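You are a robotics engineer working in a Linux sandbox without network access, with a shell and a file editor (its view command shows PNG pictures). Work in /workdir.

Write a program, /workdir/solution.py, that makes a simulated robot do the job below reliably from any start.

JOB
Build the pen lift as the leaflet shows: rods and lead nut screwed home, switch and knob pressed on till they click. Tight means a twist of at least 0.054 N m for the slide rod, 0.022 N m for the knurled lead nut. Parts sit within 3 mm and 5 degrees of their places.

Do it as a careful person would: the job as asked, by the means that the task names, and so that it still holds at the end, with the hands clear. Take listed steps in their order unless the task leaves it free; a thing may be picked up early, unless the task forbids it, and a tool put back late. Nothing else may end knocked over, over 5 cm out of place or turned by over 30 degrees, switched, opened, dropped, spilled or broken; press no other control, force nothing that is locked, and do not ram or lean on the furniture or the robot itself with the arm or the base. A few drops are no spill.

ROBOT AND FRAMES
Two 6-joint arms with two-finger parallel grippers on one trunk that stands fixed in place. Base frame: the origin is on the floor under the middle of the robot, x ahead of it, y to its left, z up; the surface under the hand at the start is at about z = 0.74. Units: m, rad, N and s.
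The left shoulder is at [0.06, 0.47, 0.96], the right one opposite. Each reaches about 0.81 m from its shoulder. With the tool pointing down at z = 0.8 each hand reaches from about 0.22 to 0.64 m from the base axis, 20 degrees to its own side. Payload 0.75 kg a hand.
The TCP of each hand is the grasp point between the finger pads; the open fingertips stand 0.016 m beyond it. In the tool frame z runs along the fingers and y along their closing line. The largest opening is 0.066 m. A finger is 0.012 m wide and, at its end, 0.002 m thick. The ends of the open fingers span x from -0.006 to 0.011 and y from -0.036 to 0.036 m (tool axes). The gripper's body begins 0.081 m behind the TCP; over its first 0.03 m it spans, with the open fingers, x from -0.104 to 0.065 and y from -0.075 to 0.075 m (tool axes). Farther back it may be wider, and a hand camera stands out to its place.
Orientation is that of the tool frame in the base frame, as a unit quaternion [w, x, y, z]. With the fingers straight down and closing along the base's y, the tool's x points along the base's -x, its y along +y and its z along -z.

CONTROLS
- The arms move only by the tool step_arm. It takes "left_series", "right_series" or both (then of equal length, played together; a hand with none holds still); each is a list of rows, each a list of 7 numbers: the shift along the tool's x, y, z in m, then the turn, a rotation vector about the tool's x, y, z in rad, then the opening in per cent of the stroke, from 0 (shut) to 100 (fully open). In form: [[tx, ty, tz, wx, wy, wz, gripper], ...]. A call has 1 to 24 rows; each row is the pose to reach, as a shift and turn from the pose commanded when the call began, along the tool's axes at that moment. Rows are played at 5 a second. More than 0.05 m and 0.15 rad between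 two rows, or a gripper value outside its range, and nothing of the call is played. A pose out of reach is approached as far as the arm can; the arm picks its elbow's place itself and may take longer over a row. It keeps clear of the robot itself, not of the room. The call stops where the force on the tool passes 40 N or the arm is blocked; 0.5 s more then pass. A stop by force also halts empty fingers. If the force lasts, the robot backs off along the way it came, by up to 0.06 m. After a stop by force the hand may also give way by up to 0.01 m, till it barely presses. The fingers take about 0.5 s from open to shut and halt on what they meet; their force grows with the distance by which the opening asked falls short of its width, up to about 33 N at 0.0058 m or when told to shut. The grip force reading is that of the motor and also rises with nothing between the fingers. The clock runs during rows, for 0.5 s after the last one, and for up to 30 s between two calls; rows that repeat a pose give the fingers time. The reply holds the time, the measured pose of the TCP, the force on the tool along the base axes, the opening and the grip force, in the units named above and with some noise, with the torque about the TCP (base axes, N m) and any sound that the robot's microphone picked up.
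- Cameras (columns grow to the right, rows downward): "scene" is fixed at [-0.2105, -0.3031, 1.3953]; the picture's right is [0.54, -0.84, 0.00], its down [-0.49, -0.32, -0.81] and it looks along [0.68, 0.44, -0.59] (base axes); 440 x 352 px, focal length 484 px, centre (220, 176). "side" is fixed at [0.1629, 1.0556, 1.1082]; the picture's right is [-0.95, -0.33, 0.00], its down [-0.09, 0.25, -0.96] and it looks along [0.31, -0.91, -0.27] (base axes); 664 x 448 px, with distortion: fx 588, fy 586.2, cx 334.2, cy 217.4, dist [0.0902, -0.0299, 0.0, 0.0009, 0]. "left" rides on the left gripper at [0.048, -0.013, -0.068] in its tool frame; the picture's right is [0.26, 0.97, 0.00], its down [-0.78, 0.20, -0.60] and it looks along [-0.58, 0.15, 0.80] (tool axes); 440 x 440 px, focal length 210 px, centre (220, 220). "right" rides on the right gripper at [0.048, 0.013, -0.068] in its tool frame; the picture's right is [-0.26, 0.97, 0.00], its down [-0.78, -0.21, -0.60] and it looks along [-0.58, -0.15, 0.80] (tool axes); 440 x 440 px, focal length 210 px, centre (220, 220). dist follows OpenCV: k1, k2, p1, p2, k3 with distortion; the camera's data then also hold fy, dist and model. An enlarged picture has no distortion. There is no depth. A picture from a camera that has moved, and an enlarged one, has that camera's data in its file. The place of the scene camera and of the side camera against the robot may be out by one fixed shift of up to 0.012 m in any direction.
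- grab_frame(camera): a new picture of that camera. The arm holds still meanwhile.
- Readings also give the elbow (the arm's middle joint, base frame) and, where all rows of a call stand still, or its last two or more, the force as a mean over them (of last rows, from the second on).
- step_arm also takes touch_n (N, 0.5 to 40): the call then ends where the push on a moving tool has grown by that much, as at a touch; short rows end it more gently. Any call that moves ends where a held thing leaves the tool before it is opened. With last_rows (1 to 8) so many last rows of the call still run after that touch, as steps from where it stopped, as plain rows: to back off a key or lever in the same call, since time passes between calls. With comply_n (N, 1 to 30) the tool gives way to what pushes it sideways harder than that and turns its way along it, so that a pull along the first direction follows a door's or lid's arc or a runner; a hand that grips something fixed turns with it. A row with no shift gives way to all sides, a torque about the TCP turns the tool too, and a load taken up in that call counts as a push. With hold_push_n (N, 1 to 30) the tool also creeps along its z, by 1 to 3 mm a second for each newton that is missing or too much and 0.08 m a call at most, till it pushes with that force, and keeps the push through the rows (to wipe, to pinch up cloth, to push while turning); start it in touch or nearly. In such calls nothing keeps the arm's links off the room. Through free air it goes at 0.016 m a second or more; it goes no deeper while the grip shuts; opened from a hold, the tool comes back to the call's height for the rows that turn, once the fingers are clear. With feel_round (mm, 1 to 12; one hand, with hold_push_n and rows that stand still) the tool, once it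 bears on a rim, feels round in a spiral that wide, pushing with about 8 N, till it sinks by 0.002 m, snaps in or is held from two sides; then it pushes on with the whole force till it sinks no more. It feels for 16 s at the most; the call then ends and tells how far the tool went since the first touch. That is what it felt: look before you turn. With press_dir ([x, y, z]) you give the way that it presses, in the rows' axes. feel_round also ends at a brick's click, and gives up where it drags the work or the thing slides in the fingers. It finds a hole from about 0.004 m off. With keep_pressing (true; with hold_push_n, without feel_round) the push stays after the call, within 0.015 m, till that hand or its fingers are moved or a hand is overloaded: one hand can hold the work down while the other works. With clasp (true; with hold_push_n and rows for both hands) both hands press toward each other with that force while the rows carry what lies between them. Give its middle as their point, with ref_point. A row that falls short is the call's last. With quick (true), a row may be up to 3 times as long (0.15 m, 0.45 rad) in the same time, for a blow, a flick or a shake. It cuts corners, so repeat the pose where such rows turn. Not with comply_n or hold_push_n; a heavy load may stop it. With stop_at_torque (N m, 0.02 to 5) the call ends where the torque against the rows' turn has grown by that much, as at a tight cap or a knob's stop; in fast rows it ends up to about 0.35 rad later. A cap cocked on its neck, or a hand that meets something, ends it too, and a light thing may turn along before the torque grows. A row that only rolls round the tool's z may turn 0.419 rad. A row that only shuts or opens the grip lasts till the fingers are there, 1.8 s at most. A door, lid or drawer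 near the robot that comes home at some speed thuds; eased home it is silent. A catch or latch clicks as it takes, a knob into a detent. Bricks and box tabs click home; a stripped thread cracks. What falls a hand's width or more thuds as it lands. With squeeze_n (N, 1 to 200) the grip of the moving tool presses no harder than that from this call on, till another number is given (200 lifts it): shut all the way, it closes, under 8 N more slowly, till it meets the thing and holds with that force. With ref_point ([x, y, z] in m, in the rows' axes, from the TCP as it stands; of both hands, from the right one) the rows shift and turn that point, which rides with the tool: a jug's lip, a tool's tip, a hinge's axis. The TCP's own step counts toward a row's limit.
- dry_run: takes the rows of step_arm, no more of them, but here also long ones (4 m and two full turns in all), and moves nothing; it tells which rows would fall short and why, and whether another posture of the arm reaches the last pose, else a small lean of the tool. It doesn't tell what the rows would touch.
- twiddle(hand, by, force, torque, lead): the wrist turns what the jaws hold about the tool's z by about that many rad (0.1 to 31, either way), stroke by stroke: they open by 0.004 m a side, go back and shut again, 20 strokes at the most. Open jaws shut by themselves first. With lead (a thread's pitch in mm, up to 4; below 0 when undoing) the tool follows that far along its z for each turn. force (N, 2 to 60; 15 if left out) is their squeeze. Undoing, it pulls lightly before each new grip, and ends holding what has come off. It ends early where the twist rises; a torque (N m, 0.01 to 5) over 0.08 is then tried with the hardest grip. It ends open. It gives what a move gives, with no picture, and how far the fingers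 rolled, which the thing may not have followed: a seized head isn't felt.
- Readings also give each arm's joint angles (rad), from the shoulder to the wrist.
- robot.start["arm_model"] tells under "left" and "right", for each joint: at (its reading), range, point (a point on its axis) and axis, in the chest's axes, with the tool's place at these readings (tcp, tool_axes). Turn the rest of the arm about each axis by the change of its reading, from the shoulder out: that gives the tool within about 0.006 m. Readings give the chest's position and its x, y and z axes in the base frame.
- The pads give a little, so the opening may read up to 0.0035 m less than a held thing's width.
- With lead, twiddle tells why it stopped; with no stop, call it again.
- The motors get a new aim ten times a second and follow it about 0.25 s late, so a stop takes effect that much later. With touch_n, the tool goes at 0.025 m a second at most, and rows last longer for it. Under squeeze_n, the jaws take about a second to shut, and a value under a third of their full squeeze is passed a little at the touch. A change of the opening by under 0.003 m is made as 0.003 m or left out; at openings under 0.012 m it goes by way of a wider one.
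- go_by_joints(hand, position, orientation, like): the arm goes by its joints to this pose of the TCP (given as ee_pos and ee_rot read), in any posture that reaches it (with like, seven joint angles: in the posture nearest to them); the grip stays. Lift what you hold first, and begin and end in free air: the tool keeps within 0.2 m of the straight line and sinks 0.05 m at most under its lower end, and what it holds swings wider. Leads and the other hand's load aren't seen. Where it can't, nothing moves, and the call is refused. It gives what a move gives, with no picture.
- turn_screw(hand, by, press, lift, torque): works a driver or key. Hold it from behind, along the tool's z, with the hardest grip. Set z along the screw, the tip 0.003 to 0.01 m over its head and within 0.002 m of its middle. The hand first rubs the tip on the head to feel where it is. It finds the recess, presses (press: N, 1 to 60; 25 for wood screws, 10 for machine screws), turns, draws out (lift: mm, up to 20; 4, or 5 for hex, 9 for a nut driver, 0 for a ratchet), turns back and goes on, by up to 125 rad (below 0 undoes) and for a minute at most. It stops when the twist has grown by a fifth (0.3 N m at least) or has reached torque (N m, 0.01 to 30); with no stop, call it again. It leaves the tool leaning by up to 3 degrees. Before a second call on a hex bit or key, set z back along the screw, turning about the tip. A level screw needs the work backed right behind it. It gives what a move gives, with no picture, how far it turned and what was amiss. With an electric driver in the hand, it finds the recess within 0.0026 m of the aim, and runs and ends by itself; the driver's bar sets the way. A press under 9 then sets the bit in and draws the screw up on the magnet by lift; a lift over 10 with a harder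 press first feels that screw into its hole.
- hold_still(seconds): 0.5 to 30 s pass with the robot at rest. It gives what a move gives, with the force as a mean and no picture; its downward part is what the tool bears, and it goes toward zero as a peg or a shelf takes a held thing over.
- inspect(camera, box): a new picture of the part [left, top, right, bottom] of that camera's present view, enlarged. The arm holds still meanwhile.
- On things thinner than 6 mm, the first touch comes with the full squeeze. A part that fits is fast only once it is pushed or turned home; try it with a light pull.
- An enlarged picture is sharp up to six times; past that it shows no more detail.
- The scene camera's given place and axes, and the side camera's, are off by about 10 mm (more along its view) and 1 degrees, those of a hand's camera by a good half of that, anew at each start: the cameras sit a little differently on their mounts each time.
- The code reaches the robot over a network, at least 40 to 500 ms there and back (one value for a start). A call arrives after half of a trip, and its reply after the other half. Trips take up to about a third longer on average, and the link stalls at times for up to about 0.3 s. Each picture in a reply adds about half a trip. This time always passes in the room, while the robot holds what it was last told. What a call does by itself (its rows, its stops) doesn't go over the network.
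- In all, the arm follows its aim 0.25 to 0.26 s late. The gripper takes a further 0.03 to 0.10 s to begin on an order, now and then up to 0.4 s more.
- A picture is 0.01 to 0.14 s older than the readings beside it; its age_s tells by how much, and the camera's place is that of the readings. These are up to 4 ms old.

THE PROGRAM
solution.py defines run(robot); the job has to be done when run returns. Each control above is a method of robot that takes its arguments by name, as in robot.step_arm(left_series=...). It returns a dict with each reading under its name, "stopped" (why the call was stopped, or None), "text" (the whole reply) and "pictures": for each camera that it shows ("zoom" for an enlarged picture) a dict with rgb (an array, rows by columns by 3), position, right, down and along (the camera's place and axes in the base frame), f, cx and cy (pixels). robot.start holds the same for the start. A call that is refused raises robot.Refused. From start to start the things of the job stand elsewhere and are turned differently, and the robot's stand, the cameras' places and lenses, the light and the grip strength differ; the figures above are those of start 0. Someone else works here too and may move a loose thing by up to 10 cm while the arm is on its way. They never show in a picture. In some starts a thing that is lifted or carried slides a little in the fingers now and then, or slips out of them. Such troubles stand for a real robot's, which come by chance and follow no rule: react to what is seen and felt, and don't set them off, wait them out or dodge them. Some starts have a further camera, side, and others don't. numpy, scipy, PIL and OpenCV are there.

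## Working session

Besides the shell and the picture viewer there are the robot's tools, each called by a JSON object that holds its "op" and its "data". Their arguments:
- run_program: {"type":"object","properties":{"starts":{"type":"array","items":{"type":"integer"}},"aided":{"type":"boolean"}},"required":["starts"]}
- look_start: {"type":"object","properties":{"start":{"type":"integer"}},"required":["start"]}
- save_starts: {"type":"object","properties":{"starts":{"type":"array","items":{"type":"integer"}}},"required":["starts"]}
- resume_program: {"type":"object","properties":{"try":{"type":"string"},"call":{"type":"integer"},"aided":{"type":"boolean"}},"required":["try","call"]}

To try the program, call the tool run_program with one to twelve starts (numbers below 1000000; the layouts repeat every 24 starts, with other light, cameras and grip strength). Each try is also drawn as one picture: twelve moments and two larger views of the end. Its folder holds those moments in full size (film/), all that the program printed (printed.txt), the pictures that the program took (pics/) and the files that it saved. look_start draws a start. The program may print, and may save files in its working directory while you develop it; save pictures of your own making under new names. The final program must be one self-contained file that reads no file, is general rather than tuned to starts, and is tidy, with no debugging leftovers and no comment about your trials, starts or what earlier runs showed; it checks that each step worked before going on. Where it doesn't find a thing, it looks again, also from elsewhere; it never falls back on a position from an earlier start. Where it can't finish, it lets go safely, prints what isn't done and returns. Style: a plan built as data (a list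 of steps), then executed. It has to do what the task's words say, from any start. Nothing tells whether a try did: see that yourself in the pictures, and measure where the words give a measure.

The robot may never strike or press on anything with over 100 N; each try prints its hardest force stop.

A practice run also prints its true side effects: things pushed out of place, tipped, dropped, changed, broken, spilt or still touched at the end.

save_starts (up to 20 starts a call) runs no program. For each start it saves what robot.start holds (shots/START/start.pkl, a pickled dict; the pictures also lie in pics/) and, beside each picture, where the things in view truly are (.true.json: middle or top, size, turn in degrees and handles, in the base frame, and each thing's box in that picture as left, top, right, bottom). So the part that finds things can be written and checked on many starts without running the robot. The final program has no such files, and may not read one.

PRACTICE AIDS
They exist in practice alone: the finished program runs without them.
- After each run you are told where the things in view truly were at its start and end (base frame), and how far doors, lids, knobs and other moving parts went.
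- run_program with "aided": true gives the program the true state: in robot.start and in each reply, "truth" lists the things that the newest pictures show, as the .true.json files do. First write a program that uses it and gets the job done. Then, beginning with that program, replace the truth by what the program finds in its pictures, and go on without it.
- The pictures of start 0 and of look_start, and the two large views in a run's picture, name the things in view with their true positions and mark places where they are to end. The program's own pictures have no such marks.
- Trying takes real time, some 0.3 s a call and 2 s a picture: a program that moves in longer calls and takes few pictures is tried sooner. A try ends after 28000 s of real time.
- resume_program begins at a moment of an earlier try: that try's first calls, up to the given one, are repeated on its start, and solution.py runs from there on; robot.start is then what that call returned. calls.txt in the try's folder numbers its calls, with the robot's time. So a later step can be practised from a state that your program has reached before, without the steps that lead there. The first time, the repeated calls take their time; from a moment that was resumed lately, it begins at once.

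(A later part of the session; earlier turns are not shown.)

View /workdir/view/m.png

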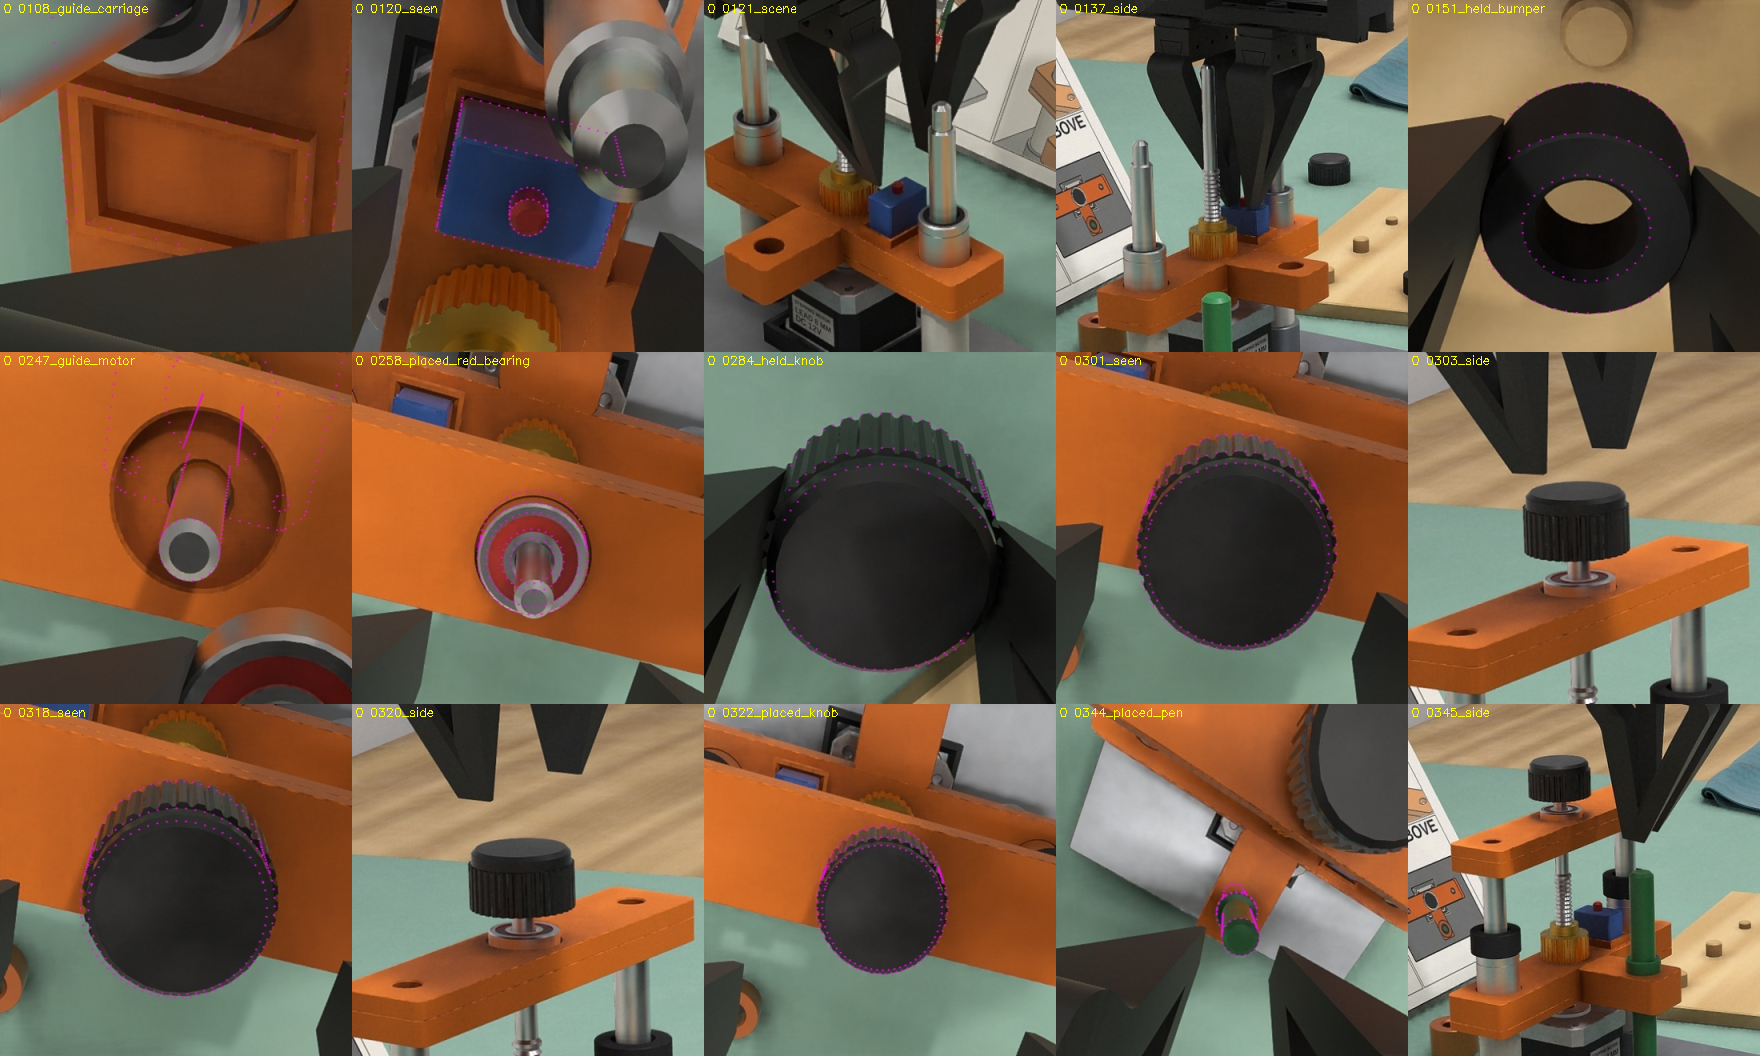

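```bash
cd /workdir; wc -l src/*.py exp/*.py tools/*.py; cat tools/mk.sh; cat src/a_kin.py src/b_fit.py
```

```text
   144 src/a_kin.py
   316 src/b_fit.py
    67 src/c_hand.py
   179 src/d_arm.py
   124 src/e_parts.py
   110 src/f_survey.py
   126 src/g_bench.py
    38 src/h_plan.py
   194 src/i_grasp.py
   264 src/k_build.py
    40 exp/aid.py
    45 exp/e1.py
    12 exp/e10.py
    11 exp/e11.py
    15 exp/e12.py
    15 exp/e13.py
    43 exp/e2.py
    44 exp/e3.py
    21 exp/e4.py
    19 exp/e5.py
    28 exp/e6.py
    17 exp/e7.py
    18 exp/e8.py
    11 exp/e9.py
    24 exp/raw.py
    62 exp/rec.py
    11 tools/aims.py
    15 tools/dbg.py
    56 tools/dev.py
    14 tools/dim2.py
    11 tools/dimhead.py
    30 tools/dims.py
    22 tools/errl.py
    31 tools/errm.py
    11 tools/fg.py
    20 tools/fr.py
    12 tools/fr2.py
     9 tools/fr3.py
    12 tools/fr4.py
    21 tools/fr5.py
    15 tools/fr6.py
    14 tools/fr7.py
     7 tools/fr8.py
    11 tools/fr9.py
    15 tools/lagdata.py
    21 tools/lay.py
    16 tools/leaf.py
    14 tools/mont.py
    17 tools/plot.py
    15 tools/proj.py
     9 tools/show.py
    17 tools/t_cal.py
    26 tools/t_cal2.py
    25 tools/t_col.py
    11 tools/t_map.py
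    20 tools/t_mount.py
     6 tools/tag.py
  2521 total
#!/bin/bash
cd /workdir; cat src/*.py exp/rec.py exp/aid.py exp/$1.py > solution.py; python3 -c "import ast;ast.parse(open('solution.py').read())"
import time  #D
from functools import cached_property, lru_cache

import cv2
import numpy as np
from scipy import ndimage
from scipy.spatial.transform import Rotation

EX, EY, EZ = np.eye(3)
MM = 0.001
TABLE = 0.74


# ---------------------------------------------------------------- geometry

def unit(v):
    return v / np.maximum(np.linalg.norm(v, axis=-1, keepdims=True), 1e-12)


def norm(v):
    return float(np.linalg.norm(v))


def wrap(a, period=2 * np.pi):
    return (a + period / 2) % period - period / 2


def turn(w):
    """Rotation matrix of a rotation vector."""
    return cv2.Rodrigues(np.asarray(w, float))[0]


def turn_vector(R):
    return Rotation.from_matrix(R).as_rotvec()


def nearest_rotation(M):
    return Rotation.from_matrix(M).as_matrix()


def frame(p=(0, 0, 0), R=None):
    T = np.eye(4)
    T[:3, 3] = p
    if R is not None:
        T[:3, :3] = R
    return T


def inv(T):
    return frame(-T[:3, :3].T @ T[:3, 3], T[:3, :3].T)


def apply(T, points):
    return np.asarray(points, float) @ T[:3, :3].T + T[:3, 3]


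def shifted(T, d):
    return frame(T[:3, 3] + d, T[:3, :3])


def angle_between(a, b):
    return float(np.arctan2(norm(np.cross(a, b)), np.dot(a, b)))


def swing(a, b):
    """The smallest rotation that takes direction a to direction b."""
    axis = np.cross(a, b)
    if norm(axis) < 1e-9:
        axis = np.cross(a, EX if abs(a[0]) < 0.9 else EY)
    return turn(unit(axis) * angle_between(a, b))


def blend(A, B, s):
    R = turn(s * turn_vector(B[:3, :3] @ A[:3, :3].T)) @ A[:3, :3]
    return frame(A[:3, 3] + s * (B[:3, 3] - A[:3, 3]), R)


def heading(a):
    return np.array([np.cos(a), np.sin(a), 0.0])


def tool_axes(azimuth, pitch=0.0):
    """Fingers down and the camera on the side `azimuth`; pitch > 0 lifts the camera over the fingers."""
    return turn(EZ * azimuth) @ np.diag([1.0, -1.0, -1.0]) @ turn(EY * pitch)


# ---------------------------------------------------------------- arm kinematics

class Kinematics:
    """A six-joint arm with a spherical wrist, measured from the robot's own arm model."""
    JOINTS = [0, 1, 3, 4, 5, 6]

    def __init__(self, start, hand):
        model = start["arm_model"][hand]
        at = np.array(model["at"])[self.JOINTS]
        points = np.array(model["point"])[self.JOINTS]
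        axes = np.array(model["axis"])[self.JOINTS]
        self.low, self.high = np.array(model["range"])[self.JOINTS].T
        self.side = float(np.sign(axes[0, 2]))
        self.shoulder = points[1] + np.round(start["chest position"], 3)
        upper = points[2] - points[1]
        self.upper = norm(upper)
        self.fore = round(norm(points[4] - points[2]), 3)
        self.hand = norm(np.array(model["tcp"]) - points[4])
        self.crank = np.arctan2(upper @ heading(self.side * at[0]), upper[2]) - at[1]
        tool = frame(self.shoulder - points[1] + model["tcp"], nearest_rotation(np.array(model["tool_axes"]).T))
        self.zero = self.inverse(tool, 1.0, -1.0) - at

    def chain(self, q):
        """The tool's pose, and a point on each joint's axis with that axis."""
        s = self.side
        R1 = turn(EZ * s * q[0])
        R3 = R1 @ turn(EY * (q[1] + q[2]))
        R4 = R3 @ turn(EZ * s * q[3])
        R5 = R4 @ turn(EY * q[4])
        elbow = self.shoulder + R1 @ turn(EY * (q[1] + self.crank))[:, 2] * self.upper
        wrist = elbow + R3[:, 2] * self.fore
        T = frame(wrist + R5[:, 2] * self.hand, R5 @ turn(EZ * s * q[5]))
        points = np.array([self.shoulder, self.shoulder, elbow, wrist, wrist, wrist])
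        axes = np.array([s * EZ, R1[:, 1], R1[:, 1], s * R3[:, 2], R4[:, 1], s * R5[:, 2]])
        return T, points, axes

    def forward(self, q):
        return self.chain(q)[0]

    def jacobian(self, q):
        T, points, axes = self.chain(q)
        return np.vstack([np.cross(axes, T[:3, 3] - points).T, axes.T])

    def inverse(self, T, stretch=0.992, margin=0.03):
        """Joint angles for a tool pose (elbow up, wrist not flipped), or None."""
        d = T[:3, 3] - T[:3, 2] * self.hand - self.shoulder
        reach = norm(d)
        if not 0.16 < reach < stretch * (self.upper + self.fore):
            return None
        yaw = np.arctan2(d[1], d[0])
        bend = np.arccos((reach ** 2 - self.upper ** 2 - self.fore ** 2) / (2 * self.upper * self.fore))
        lean = (np.arctan2(np.hypot(d[0], d[1]), d[2])
                - np.arctan2(self.fore * np.sin(bend), self.upper + self.fore * np.cos(bend)))
        W = (turn(EZ * yaw) @ turn(EY * (lean + bend))).T @ T[:3, :3]
        q = np.array([self.side * yaw, lean - self.crank, bend + self.crank,
                      self.side * np.arctan2(W[1, 2], W[0, 2]), np.arccos(np.clip(W[2, 2], -1, 1)),
                      self.side * np.arctan2(W[2, 1], -W[2, 0])])
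        return q if np.all(q > self.low + margin) and np.all(q < self.high - margin) else None


# ---------------------------------------------------------------- pictures and model fitting

class View:
    """A picture with its lens, the camera's pose and the pixels that the fingers leave free."""

    def __init__(self, picture, pose, free=None):
        self.rgb = np.ascontiguousarray(picture["rgb"])
        self.f = float(picture["f"])
        self.centre = np.array([picture["cx"], picture["cy"]]) - 0.5
        self.size = np.array(self.rgb.shape[1::-1])
        self.pose = pose
        self.free = np.ones(self.rgb.shape[:2], bool) if free is None else free
        self.smooth = cv2.GaussianBlur(self.rgb.astype(np.float32), (0, 0), 0.7)

    def seen_from(self, pose):
        """The same picture, with the camera's pose given in another frame."""
        other = object.__new__(View)
        other.__dict__.update(self.__dict__, pose=pose)
        return other

    def project(self, points):
        c = apply(inv(self.pose), points)
        return c[..., :2] / np.maximum(c[..., 2:], 1e-3) * self.f + self.centre

    def depth(self, point):
        return (point - self.pose[:3, 3]) @ self.pose[:3, 2]

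    def ray(self, uv):
        xy = (np.asarray(uv, float) - self.centre) / self.f
        return np.concatenate([xy, np.ones_like(xy[..., :1])], -1) @ self.pose[:3, :3].T

    def on_level(self, uv, z):
        d = self.ray(uv)
        return self.pose[:3, 3] + d * (z - self.pose[2, 3]) / np.minimum(d[..., 2:], -1e-3)

    def shows(self, uv, border=3):
        inside = np.all((uv > border) & (uv < self.size - 1 - border), axis=-1)
        ij = np.clip(np.round(uv), 0, self.size - 1).astype(int)
        return inside & self.free[ij[..., 1], ij[..., 0]]

    def sample(self, uv, image=None):
        grid = uv.reshape(len(uv), -1, 2).astype(np.float32)
        image = self.smooth if image is None else image
        values = cv2.remap(image, grid, None, cv2.INTER_LINEAR, borderMode=cv2.BORDER_REPLICATE)
        return values.reshape(*uv.shape[:-1], -1)

    def edges_across(self, uv, normals, reach):
        """Offsets and strengths (0 to 1) of the colour edges along each normal."""
        steps = np.arange(-reach - 2, reach + 3.0)
        line = uv[:, None] + steps[:, None] * normals[:, None]
        sideways = np.array([-2.0, 0.0, 2.0])[:, None] * (normals[:, ::-1] * [1, -1])[:, None]
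        colour = self.sample(line[:, :, None] + sideways[:, None]).mean(2)
        g = np.linalg.norm(colour[:, 2:] - colour[:, :-2], axis=2) / 2
        a, b, c = g[:, :-2], g[:, 1:-1], g[:, 2:]
        peak = (b > a) & (b >= c) & self.shows(line[:, 2:-2], 1)
        offsets = steps[2:-2] + np.where(peak, (a - c) / np.minimum(2 * (a - 2 * b + c), -1e-6), 0)
        floor = 3.0 + 0.03 * colour[:, 2:-2].mean(2)
        return offsets, peak * b ** 2 / (b ** 2 + floor ** 2)


class Shape:
    """The edges of a part and the solids that hide them; built in mm, kept in m."""

    def __init__(self, step=2.0):
        self.step = step
        self.points, self.tangents = np.zeros((0, 3)), np.zeros((0, 3))
        self.flank = np.zeros(0)
        self.drums, self.blocks = np.zeros((0, 5)), np.zeros((0, 6))

    def _add(self, points, tangents, flank=0.0):
        self.points = np.vstack([self.points, points * MM])
        self.tangents = np.vstack([self.tangents, np.broadcast_to(tangents, points.shape)])
        self.flank = np.r_[self.flank, np.full(len(points), flank * MM)]
        return self

    def line(self, a, b, flank=0.0):
        a, b = np.array(a, float), np.array(b, float)
        n = max(1, int(norm(b - a) / self.step + 0.3719))
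        return self._add(a + ((np.arange(n) + 0.5) / n)[:, None] * (b - a), unit(b - a), flank)

    def ring(self, r, z, at=(0, 0), least=20):
        a = np.linspace(0, 2 * np.pi, max(least, int(2 * np.pi * r / self.step)), endpoint=False)
        return self._add(np.c_[at[0] + r * np.cos(a), at[1] + r * np.sin(a), z + 0 * a],
                         np.c_[-np.sin(a), np.cos(a), 0 * a])

    def drum(self, r, z0, z1, at=(0, 0), rims=(0, 1)):
        self.drums = np.vstack([self.drums, np.array([*at, r, z0, z1]) * MM])
        for i in rims:
            self.ring(r, (z0, z1)[i], at)
        return self.line([*at, z0], [*at, z1], r).line([*at, z0], [*at, z1], -r)

    def oblong(self, x0, x1, y0, y1, z, corner=0.0):
        for y in (y0, y1):
            self.line([x0 + corner, y, z], [x1 - corner, y, z])
        for x in (x0, x1):
            self.line([x, y0 + corner, z], [x, y1 - corner, z])
        return self

    def solid(self, x0, x1, y0, y1, z0, z1):
        self.blocks = np.vstack([self.blocks, np.array([x0, y0, z0, x1, y1, z1]) * MM])
        return self

    def block(self, x0, x1, y0, y1, z0, z1, corner=0.0):
        self.oblong(x0, x1, y0, y1, z0, corner).oblong(x0, x1, y0, y1, z1, corner)
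        return self.solid(x0, x1, y0, y1, z0, z1)

    def near(self, point, radius):
        """The same solids, with only the edges near a point."""
        other, keep = Shape(), np.linalg.norm(self.points - point, axis=1) < radius
        other.points, other.tangents, other.flank = self.points[keep], self.tangents[keep], self.flank[keep]
        other.drums, other.blocks = self.drums, self.blocks
        return other

    def outline_from(self, eye):
        """Edge points as seen from `eye`: those on a drum's axis move out to its flanks."""
        d = eye[:2] - self.points[:, :2]
        distance = np.maximum(np.linalg.norm(d, axis=1), 1e-6)
        u = d / distance[:, None]
        r = np.abs(self.flank)
        c = np.minimum(r / distance, 1.0)
        points = self.points.copy()
        points[:, :2] += (r * c)[:, None] * u + (self.flank * np.sqrt(1 - c * c))[:, None] * u[:, ::-1] * [-1, 1]
        return points, c < 0.9

    def hides(self, eye, points, grow=-0.15 * MM):
        """Which points lie behind or inside the solids, as seen from `eye`."""
        d = points - eye
        d = np.where(np.abs(d) < 1e-9, 1e-9, d)[:, None]
        hidden = np.zeros(len(points), bool)
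        if len(self.blocks):
            t0, t1 = (self.blocks[:, :3] - grow - eye) / d, (self.blocks[:, 3:] + grow - eye) / d
            near, far = np.minimum(t0, t1).max(2), np.maximum(t0, t1).min(2)
            hidden |= np.any((near < far) & (near < 1) & (far > 0), axis=1)
        if len(self.drums):
            o = eye[:2] - self.drums[:, :2]
            a, b = np.sum(d[..., :2] ** 2, 2), np.sum(d[..., :2] * o, 2)
            root = np.sqrt(np.maximum(b * b - a * (np.sum(o * o, 1) - (self.drums[:, 2] + grow) ** 2), 0))
            t0 = (self.drums[:, 3] - grow - eye[2]) / d[..., 2]
            t1 = (self.drums[:, 4] + grow - eye[2]) / d[..., 2]
            near = np.maximum((-b - root) / a, np.minimum(t0, t1))
            far = np.minimum((-b + root) / a, np.maximum(t0, t1))
            hidden |= np.any((near < far) & (near < 1) & (far > 0), axis=1)
        return hidden

    @cached_property
    def bounds(self):
        x, y, r, z0, z1 = self.drums.T
        boxes = np.vstack([self.blocks, np.c_[x - r, y - r, z0, x + r, y + r, z1]])
        return np.array([boxes[:, :3].min(0), boxes[:, 3:].max(0)])

    def distance(self, points):
        """Signed distance of each point from the solids."""
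        p = points[:, None]
        beyond = [np.maximum(self.blocks[:, :3] - p, p - self.blocks[:, 3:]),
                  np.stack([np.linalg.norm(p[..., :2] - self.drums[:, :2], axis=2) - self.drums[:, 2],
                            np.maximum(self.drums[:, 3] - p[..., 2], p[..., 2] - self.drums[:, 4])], -1)]
        return np.hstack([np.linalg.norm(np.maximum(b, 0), axis=2) + np.minimum(b.max(2), 0) for b in beyond]).min(1)

    @cached_property
    def skin(self):
        """Points spread over the surface of the solids."""
        points = [box_skin(block[:3], block[3:], 7 * MM) for block in self.blocks]
        for x, y, r, z0, z1 in self.drums:
            points += [[x, y, z] + r * heading(a) for z in np.linspace(z0, z1, 2 + int((z1 - z0) / 0.012))
                       for a in np.linspace(0, 2 * np.pi, 4 * int(1 + r / 0.004), endpoint=False)]
        return np.vstack(points)


def box_skin(low, high, step):
    grid = np.stack(np.meshgrid(*[np.linspace(a, b, 2 + int((b - a) / step)) for a, b in zip(low, high)]), -1)
    return grid[np.any((grid == low) | (grid == high), axis=-1)]


class Group:
    """Several shapes that move as one."""

    def __init__(self, members):
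        self.members = [(shape, at, inv(at)) for shape, at in members]
        self.points = np.vstack([apply(at, shape.points) for shape, at in members])
        self.tangents = np.vstack([shape.tangents @ at[:3, :3].T for shape, at in members])

    def outline_from(self, eye):
        parts = [(at, *shape.outline_from(apply(back, eye))) for shape, at, back in self.members]
        return np.vstack([apply(at, p) for at, p, _ in parts]), np.concatenate([keep for _, _, keep in parts])

    def hides(self, eye, points, grow=-0.15 * MM):
        return np.any([shape.hides(apply(back, eye), apply(back, points), grow)
                       for shape, _, back in self.members], axis=0)


def visible_edges(view, shape, pose, screens=()):
    """Indices, places, pixels and picture normals of the edge points that the view shows."""
    eye = view.pose[:3, 3]
    local, keep = shape.outline_from(apply(inv(pose), eye))
    points = apply(pose, local)
    uv = view.project(points)
    index = np.flatnonzero(keep & (view.depth(points) > 0.01) & view.shows(uv))
    index = index[~shape.hides(apply(inv(pose), eye), local[index])]
    for other, at in screens:
        index = index[~other.hides(apply(inv(at), eye), apply(inv(at), points[index]), 0.7 * MM)]
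    points, uv = points[index], uv[index]
    along = unit(view.project(points + 1e-4 * shape.tangents[index] @ pose[:3, :3].T) - uv)
    return index, points, uv, along[:, ::-1] * [1, -1]


def edge_rows(view, points, normals, pivot):
    """How each point moves along its picture normal when the part shifts, or turns about `pivot`."""
    c = apply(inv(view.pose), points)
    g = np.c_[normals, -np.sum(normals * c[:, :2], 1) / c[:, 2]] * (view.f / c[:, 2:])
    g = g @ view.pose[:3, :3].T
    return np.c_[g, np.cross(points - pivot, g)]


def nudged(pose, x, pivot):
    R = turn(x[3:])
    return frame(pivot + x[:3] + R @ (pose[:3, 3] - pivot), R @ pose[:3, :3])


def spread(shift, tilt, yaw=None, height=None):
    """A pose's uncertainty, from mm and degrees."""
    return np.r_[np.array([shift, shift, shift if height is None else height]) * MM,
                 np.radians([tilt, tilt, tilt if yaw is None else yaw])]


class Fit:
    """Pulls a shape's edges onto the edges in some views, from a guess with a known spread."""

    def __init__(self, views, shape, guess, doubt, start=None, reach=2 * MM, screens=(), pivot=None):
        pose = guess if start is None else start
        local = shape.points.mean(0) if pivot is None else pivot
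        prior = np.diag(1 / doubt ** 2)
        self.pose, self.support, self.count, self.information = pose, 0.0, 0, np.zeros((6, 6))
        self.strain = 0.0
        finest = min(max(v.depth(apply(pose, local)), 0.03) / v.f for v in views)
        levels = max(2, int(np.ceil(np.log2(max(reach / finest, 1.0)))) + 2)
        for level in range(levels):
            centre = apply(pose, local)
            off = np.r_[centre - apply(guess, local), turn_vector(pose[:3, :3] @ guess[:3, :3].T)]
            looks = [self._look(v, shape, pose, centre, reach / 2 ** level, screens) for v in views]
            looks = [look for look in looks if look]
            if not looks:
                self.support = 0.0
                return
            x = np.zeros(6)
            for _ in range(4):
                H, g, weights = np.zeros((6, 6)), np.zeros(6), []
                for rows, offsets, strengths, sigma in looks:
                    w = strengths * np.exp(-0.5 * ((offsets - (rows @ x)[:, None]) / sigma) ** 2)
                    best = np.arange(len(w)), w.argmax(1)
                    weighted = rows.T * w[best] / sigma ** 2
                    H += weighted @ rows
                    g += weighted @ offsets[best]
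                    weights.append(w[best])
                x = np.linalg.solve(H + prior, g - prior @ off)
            pose = nudged(pose, x, centre)
        weights = np.concatenate(weights)
        self.pose, self.pivot, self.information = pose, apply(pose, local), H
        self.support, self.count = float(weights.mean()), len(weights)
        self.strain = norm((off + x) / doubt)

    @staticmethod
    def _look(view, shape, pose, centre, reach, screens):
        _, points, uv, normals = visible_edges(view, shape, pose, screens)
        if len(points) < 5:
            return None
        sigma = float(np.clip(reach * view.f / np.median(view.depth(points)), 1.0, 16.0))
        return (edge_rows(view, points, normals, centre), *view.edges_across(uv, normals, int(2 * sigma) + 2), sigma)


class EdgeMap:
    """Edge strength by direction in a shrunken picture, for sliding outlines over it."""
    BINS = 8

    def __init__(self, view, scale, pad):
        self.view, self.scale, self.pad = view, min(scale, 1.0), int(pad * min(scale, 1.0)) + 1
        image = cv2.resize(view.smooth, None, fx=self.scale, fy=self.scale, interpolation=cv2.INTER_AREA)
        gx, gy = cv2.Sobel(image, -1, 1, 0) / 8, cv2.Sobel(image, -1, 0, 1) / 8
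        xx, xy, yy = (cv2.transform(p, np.ones((1, 3))) for p in (gx * gx, gx * gy, gy * gy))
        total = xx + yy + 1e-6
        free = cv2.resize(view.free.astype(np.uint8), total.shape[::-1], interpolation=cv2.INTER_NEAREST)
        strength = total / (total + (4 + 0.04 * image[..., 1]) ** 2)
        self.maps = []
        for a in np.arange(self.BINS) * np.pi / self.BINS:
            c, s = float(np.cos(a)), float(np.sin(a))
            share = (c * c * xx + 2 * c * s * xy + s * s * yy) / total
            layer = np.where(free, strength * share * share * share, np.float32(0.15))
            layer = 0.5 * (layer + cv2.dilate(layer, np.ones((3, 3), np.uint8)))
            self.maps.append(np.pad(layer, self.pad + 1))

    def slide(self, shape, pose, screens=(), most=150):
        """The best score of the shape's outline within the pad, and the pose shifted there."""
        view, side = self.view, 2 * self.pad + 1
        _, points, uv, normals = visible_edges(view, shape, pose, screens)
        if len(uv) < 10:
            return 0.0, pose
        pick = np.linspace(0, len(uv) - 1, min(most, len(uv))).astype(int)
        bins = np.round(np.arctan2(normals[pick, 1], normals[pick, 0]) / np.pi * self.BINS).astype(int) % self.BINS
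        total = np.zeros((side, side), np.float32)
        for (u, v), b in zip(((uv[pick] + 0.5) * self.scale).astype(int) + 1, bins):
            total += self.maps[b][v:v + side, u:u + side]
        _, best, _, where = cv2.minMaxLoc(total)
        middle, eye = points.mean(0), view.pose[:3, 3]
        aim = view.ray(view.project(middle) + (np.array(where) - self.pad) / self.scale)
        return best / len(pick), shifted(pose, eye + unit(aim) * norm(middle - eye) - middle)


def best_fit(views, shape, guesses, doubt, pad=8 * MM, screens=(), pivot=None, keep=3, cell=0.7 * MM):
    """Slide each guessed pose over the first view, refine the likeliest ones and return the best fit."""
    view = views[0]
    pixel = max(view.depth(apply(guesses[0], shape.points.mean(0) if pivot is None else pivot)), 0.05) / view.f
    edges = EdgeMap(view, pixel / cell, pad / pixel)
    starts = sorted(((*edges.slide(shape, guess, screens), guess) for guess in guesses), key=lambda s: -s[0])
    fits = [Fit(views, shape, guess, doubt, start, 2 * cell, screens, pivot) for _, start, guess in starts[:keep]]
    return max(fits, key=lambda fit: fit.support * min(fit.count, 40))
```

```bash
cd /workdir; cat src/c_hand.py src/d_arm.py
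```

```text
# ---------------------------------------------------------------- the gripper's shape

STROKE = 66 * MM
PADS = np.array([3.3, 0.0, 15.3]) * MM
# Sections of a finger in mm: z, least and greatest x, inner and outer y beyond half the opening.
FINGER = np.array([[15.3, -1.6, 8.3, 0.0, 2.0], [-20, -14.3, 15.4, 3.5, 15.5], [-38, -21, 23, 5.3, 23],
                   [-49, -25, 29, 6.7, 25], [-64, -24, 27, 8, 25], [-81, -18, 21, 8, 26]])


def finger_corners(width, side, sections=FINGER):
    corners = [[[x, side * (y + width / 2 / MM), z] for x, y in ((x0, y0), (x1, y0), (x1, y1), (x0, y1))]
               for z, x0, x1, y0, y1 in sections]
    return np.array(corners) * MM


@lru_cache
def hand_cloud(width_mm):
    """Balls (x, y, z, radius) that cover the hand, with a margin that grows away from the fingertips."""
    points = []
    for z in (15.3, 11, 6, 0, -7, -14, -22, -30, -39, -49, -60, -71):
        x0, x1, y0, y1 = (np.interp(-z, -FINGER[:, 0], column) for column in FINGER.T[1:])
        ring = box_skin([x0, y0 + width_mm / 2], [x1, y1 + width_mm / 2], 4 + (15.3 - z) / 12)
        points += [np.c_[ring * [1, side], np.full(len(ring), z)] for side in (-1, 1)]
    for low, high in (([-22, -75, -110], [25, 75, -77]), ([-84, -22, -110], [66, 22, -82]),
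                      ([-106, -22, -135], [-50, 22, -96]), ([44, -25, -92], [68, 25, -68])):
        points.append(box_skin(low, high, 13))
    points = np.vstack(points)
    margin = 0.05 * np.linalg.norm(points - [3.3, 0, 15.3], axis=1) * np.clip((15.3 - points[:, 2]) / 60, 0, 1)
    return np.vstack([np.c_[points, margin], [[0, 0, z, 52] for z in (-130, -165, -200)]]) * MM


def finger_outline(width):
    """The edges of the fingers that the hand's own camera sees against the room."""
    shape = Shape(1.0)
    for side in (-1, 1):
        y = width / 2 / MM - 0.07
        inner, outer = np.array([-1.59, side * y, 15.34]), np.array([8.25, side * (y + 2.03), 15.34])
        shape.line(inner, [8.25, side * y, 15.34])
        shape.line(inner, inner + 55 * np.array([-0.359, side * 0.101, -1]))
        shape.line(outer, outer + 36 * np.array([0.199, side * 0.443, -1]))
    return shape


def free_of_fingers(view, width):
    """The pixels not covered by the fingers; the view's pose is given in the tool frame."""
    covered = np.zeros(view.rgb.shape[:2], np.uint8)
    for side in (-1, 1):
        uv = np.clip(view.project(finger_corners(width, side)), -3e4, 3e4)
        for pair in zip(uv, uv[1:]):
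            cv2.fillConvexPoly(covered, cv2.convexHull(np.vstack(pair).round().astype(np.int32)), 1)
    grow = 2 * int(1.5 + view.f / 250) + 1
    return cv2.dilate(covered, np.ones((grow, grow), np.uint8)) == 0


def fit_camera_mount(picture, nominal, width):
    """Where the camera truly sits in the tool frame, judged from the fingers in its picture."""
    view, shape = View(picture, nominal), finger_outline(width)
    edges = EdgeMap(view, 0.5, 50)
    guesses = [edges.slide(shape, frame(nominal[:3, :3] @ [x, y, z]))
               for x in (-0.008, 0, 0.008) for y in (-0.008, 0, 0.008) for z in np.arange(-7, 8) * 0.003]
    guesses.sort(key=lambda guess: -guess[0])
    fits = [Fit([view], shape, np.eye(4), spread(10, 1), start, 3 * MM, pivot=nominal[:3, 3])
            for _, start in guesses[:4]]
    best = max(fits, key=lambda fit: fit.support * fit.count)
    return inv(best.pose) @ nominal, best.support


# ---------------------------------------------------------------- one arm

class Trouble(Exception):
    """A move or a check did not go as it should."""


def picture_pose(picture):
    return frame(picture["position"], nearest_rotation(np.array([picture[k] for k in ("right", "down", "along")]).T))


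class Arm:
    """An arm with its hand camera. Poses are true ones: the joint readings plus calibrated offsets."""
    # How far a joint rests from its aim (sag) and lags behind it (slack), in rad; the shoulder's grow with its load.
    SAG = np.array([0.0, 3.0, 7.0, 0.0, 1.0, 0.0]) * 1e-3
    SLACK = np.array([2.8, 8.5, 8.5, 3.2, 4.0, 3.0]) * 1e-3
    LOAD_SAG, LOAD_SLACK = np.eye(6)[1] * 3.0e-3, np.eye(6)[1] * 1.85e-3
    STIFFNESS = np.array([180.0, 180.0, 240.0, 65.0, 65.0, 65.0])

    def __init__(self, robot, hand):
        self.robot, self.hand = robot, hand
        self.kin = Kinematics(robot.start, hand)
        self.offsets = np.zeros(6)
        self.bias = np.zeros((2, 6))
        self.opening = STROKE
        self.take(robot.start)
        self.aim, self.aim_known = self.q, False
        picture = robot.start["pictures"][hand]
        self.given_mount, self.pictures = inv(self.reading) @ picture_pose(picture), 1
        self.mount, self.mount_support = fit_camera_mount(picture, self.given_mount, self.width)
        self.whole, self.whole_width = View(picture, self.mount), None
        self.load, self.push = None, 0.0

    def take(self, reply):
        w, x, y, z = reply[self.hand + "_ee_rot"]
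        self.reply = reply
        self.reading = frame(reply[self.hand + "_ee_pos"], Rotation.from_quat([x, y, z, w]).as_matrix())
        self.width = reply[self.hand + "_gripper_width"]
        q = self.kin.inverse(self.reading, 1.0, -1.0)
        self.q = np.array(reply[self.hand + "_joint angles"])[self.kin.JOINTS] if q is None else q

    def pose_at(self, q):
        return self.kin.forward(q + self.offsets)

    @property
    def pose(self):
        return self.pose_at(self.q)

    def joints_for(self, pose, stretch=0.985):
        """Joint readings at which the tool truly has this pose, or None if the arm can't hold it well."""
        q = self.kin.inverse(pose, stretch, 0.08)
        return None if q is None or q[4] < 0.2 or abs(q[3]) > 2.0 else q - self.offsets

    def lag(self, q, direction):
        """Reading minus aim for joints that last moved in this direction (-1 to 1 each)."""
        T, points, _ = self.kin.chain(q)
        levers = (np.array([points[2], points[3], points[3] + 0.09 * T[:3, 2]]) - points[0])
        load = 9.81 * np.dot([0.75, 0.35, 0.8], levers @ heading(self.kin.side * q[0]))
        learnt = (self.bias[0] * (1 - direction) + self.bias[1] * (1 + direction)) / 2
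        return self.SAG + self.LOAD_SAG * load - direction * (self.SLACK + self.LOAD_SLACK * load) + learnt

    def aim_for(self, q, direction, push):
        """The motors' aim that holds these readings while the tool presses down with `push` newtons."""
        down = push - (self.load.kind.weight if self.load else 0.0)
        return q - self.lag(q, direction) - down * self.kin.jacobian(q)[2] / self.STIFFNESS

    def restate_aim(self):
        """Tell the motors an absolute aim again; needed in free air at the start and after a stop."""
        aim = self.q - self.lag(self.q, 0)
        T = self.kin.forward(aim)
        x, y, z, w = Rotation.from_matrix(T[:3, :3]).as_quat().tolist()
        self.take(self.robot.go_by_joints(hand=self.hand, position=T[:3, 3].tolist(), orientation=[w, x, y, z],
                                          like=np.insert(aim, 2, 0).tolist()))
        self.aim, self.aim_known = aim, True

    def play(self, aims, **options):
        """Send the motors through these aims, with rows in between where they lie too far apart."""
        rows = [self.aim]
        for aim in aims:
            last = rows[-1]
            step = self.kin.jacobian((aim + last) / 2) @ (aim - last)
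            n = int(max(norm(step[:3]) / 0.04, norm(step[3:]) / (0.4 if options.get("quick") else 0.135))) + 1
            rows += [last + (aim - last) * (i + 1) / n for i in range(n)]
        for first in range(1, len(rows), 24):
            back = inv(self.kin.forward(self.aim))
            steps = [back @ self.kin.forward(aim) for aim in rows[first:first + 24]]
            series = [[*T[:3, 3].tolist(), *turn_vector(T[:3, :3]).tolist(), 100 * self.opening / STROKE]
                      for T in steps]
            self.take(self.robot.step_arm(**{self.hand + "_series": series}, **options))
            self.aim = rows[first + len(steps) - 1]
            if self.reply["stopped"]:
                self.aim, self.aim_known = self.q - self.lag(self.q, 0), False
                raise Trouble(f"the {self.hand} arm was stopped: {self.reply['stopped']}")

    def follow(self, path, learn=True, push=0.0, **options):
        """Move through joint readings, taking up the joints' slack first and easing into the last one."""
        path = [self.q, *path]
        last = path[-1] - path[-2]
        directions = [np.clip((b - a) / 0.0008, -1, 1) for a, b in zip(path, path[1:])]
        under_way = min(push, self.push)
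        aims = [self.aim_for(self.q, 0, force) for force in np.arange(self.push - 4, under_way, -4)]
        aims += [self.aim_for(self.q, 0.85 * directions[0], under_way)]
        aims += [self.aim_for(q, d, under_way) for q, d in zip(path[1:], directions)]
        size = max(np.abs(last).max(), 1e-6)
        aims[-1:] = [aims[-1] - last * min(share, most / size) for share, most in ((0.4, 0.03), (0.1, 0.006), (0, 0))]
        aims += [self.aim_for(path[-1], directions[-1], force)
                 for force in np.linspace(under_way, push, 1 + int(np.ceil((push - under_way) / 1.5)))[1:]]
        self.push = push
        self.play(aims, **options)
        if learn:
            miss = np.clip(self.q - path[-1], -0.008, 0.008)
            self.bias += 0.12 * miss * np.abs(directions[-1]) + 0.25 * miss * np.clip(
                [-directions[-1], directions[-1]], 0, 1)

    def line_to(self, pose, step=12 * MM):
        here = self.pose
        n = int(max(norm(pose[:3, 3] - here[:3, 3]) / step,
                    norm(turn_vector(pose[:3, :3] @ here[:3, :3].T)) / 0.12)) + 1
        path = [self.joints_for(blend(here, pose, (i + 1) / n), 0.997) for i in range(n)]
        if any(q is None for q in path):
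            raise Trouble(f"the {self.hand} arm can't reach there")
        return path

    def glide(self, pose, learn=True, step=12 * MM, push=0.0):
        self.follow(self.line_to(pose, step), learn, push)

    def settle(self, pose, point=PADS, within=0.5 * MM, tries=6):
        """Move to a pose, then correct until the given point of the tool is where it belongs."""
        self.glide(pose)
        for _ in range(tries):
            miss = apply(pose, point) - apply(self.pose, point)
            if norm(miss * [1, 1, 0.5]) < within:
                break
            skew = norm(turn_vector(pose[:3, :3] @ self.pose[:3, :3].T))
            self.glide(pose if skew > 0.015 else shifted(self.pose, miss))
        return apply(pose, point) - apply(self.pose, point)

    def grip(self, opening, **options):
        self.opening = float(np.clip(opening, 0, STROKE))
        self.play([self.aim] * 3, **options)

    def look(self, point=None, radius=None):
        """A picture from the hand camera: the whole view, or enlarged round a point."""
        if point is None:
            return self.view_of(self.robot.grab_frame(camera=self.hand)["pictures"][self.hand])
        return self.look_at(point[None], radius)

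    def lens(self, pose=None):
        """The camera's whole view as it would be at a tool pose."""
        if self.whole_width != self.width:
            self.whole.pose, self.whole_width = self.mount, self.width
            self.whole.free = free_of_fingers(self.whole, self.width)
        return self.whole.seen_from((self.pose if pose is None else pose) @ self.mount)

    def look_at(self, points, margin):
        lens = self.lens()
        uv = np.vstack([lens.project(points + side * margin * unit(np.cross(points - lens.pose[:3, 3], axis)))
                        for axis in lens.pose[:3, :2].T for side in (-1, 1)])
        uv = np.clip(uv, 0, lens.size)
        return self.look_in((uv.min(0) + uv.max(0)) / 2, np.ptp(uv, axis=0).max())

    def look_in(self, centre, side):
        full = self.whole.size.min()
        side = int(np.clip(side, full / 6 + 1, full - 2))
        left, top = np.clip(np.asarray(centre) - side / 2, 0, full - side).astype(int).tolist()
        return self.view_of(self.robot.inspect(camera=self.hand,
                                               box=[left, top, left + side, top + side])["pictures"]["zoom"])

    def view_of(self, picture):
        given = picture_pose(picture)
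        self.pictures += 1
        self.given_mount = blend(self.given_mount, inv(self.reading) @ given, 1 / self.pictures)
        q = self.kin.inverse(given @ inv(self.given_mount), 1.0, -1.0)
        self.q = self.q if q is None else q
        view = View(picture, self.mount)
        view.free = free_of_fingers(view, self.width)
        view.arm, view.q, view.pose = self, self.q, self.pose @ self.mount
        return view
```

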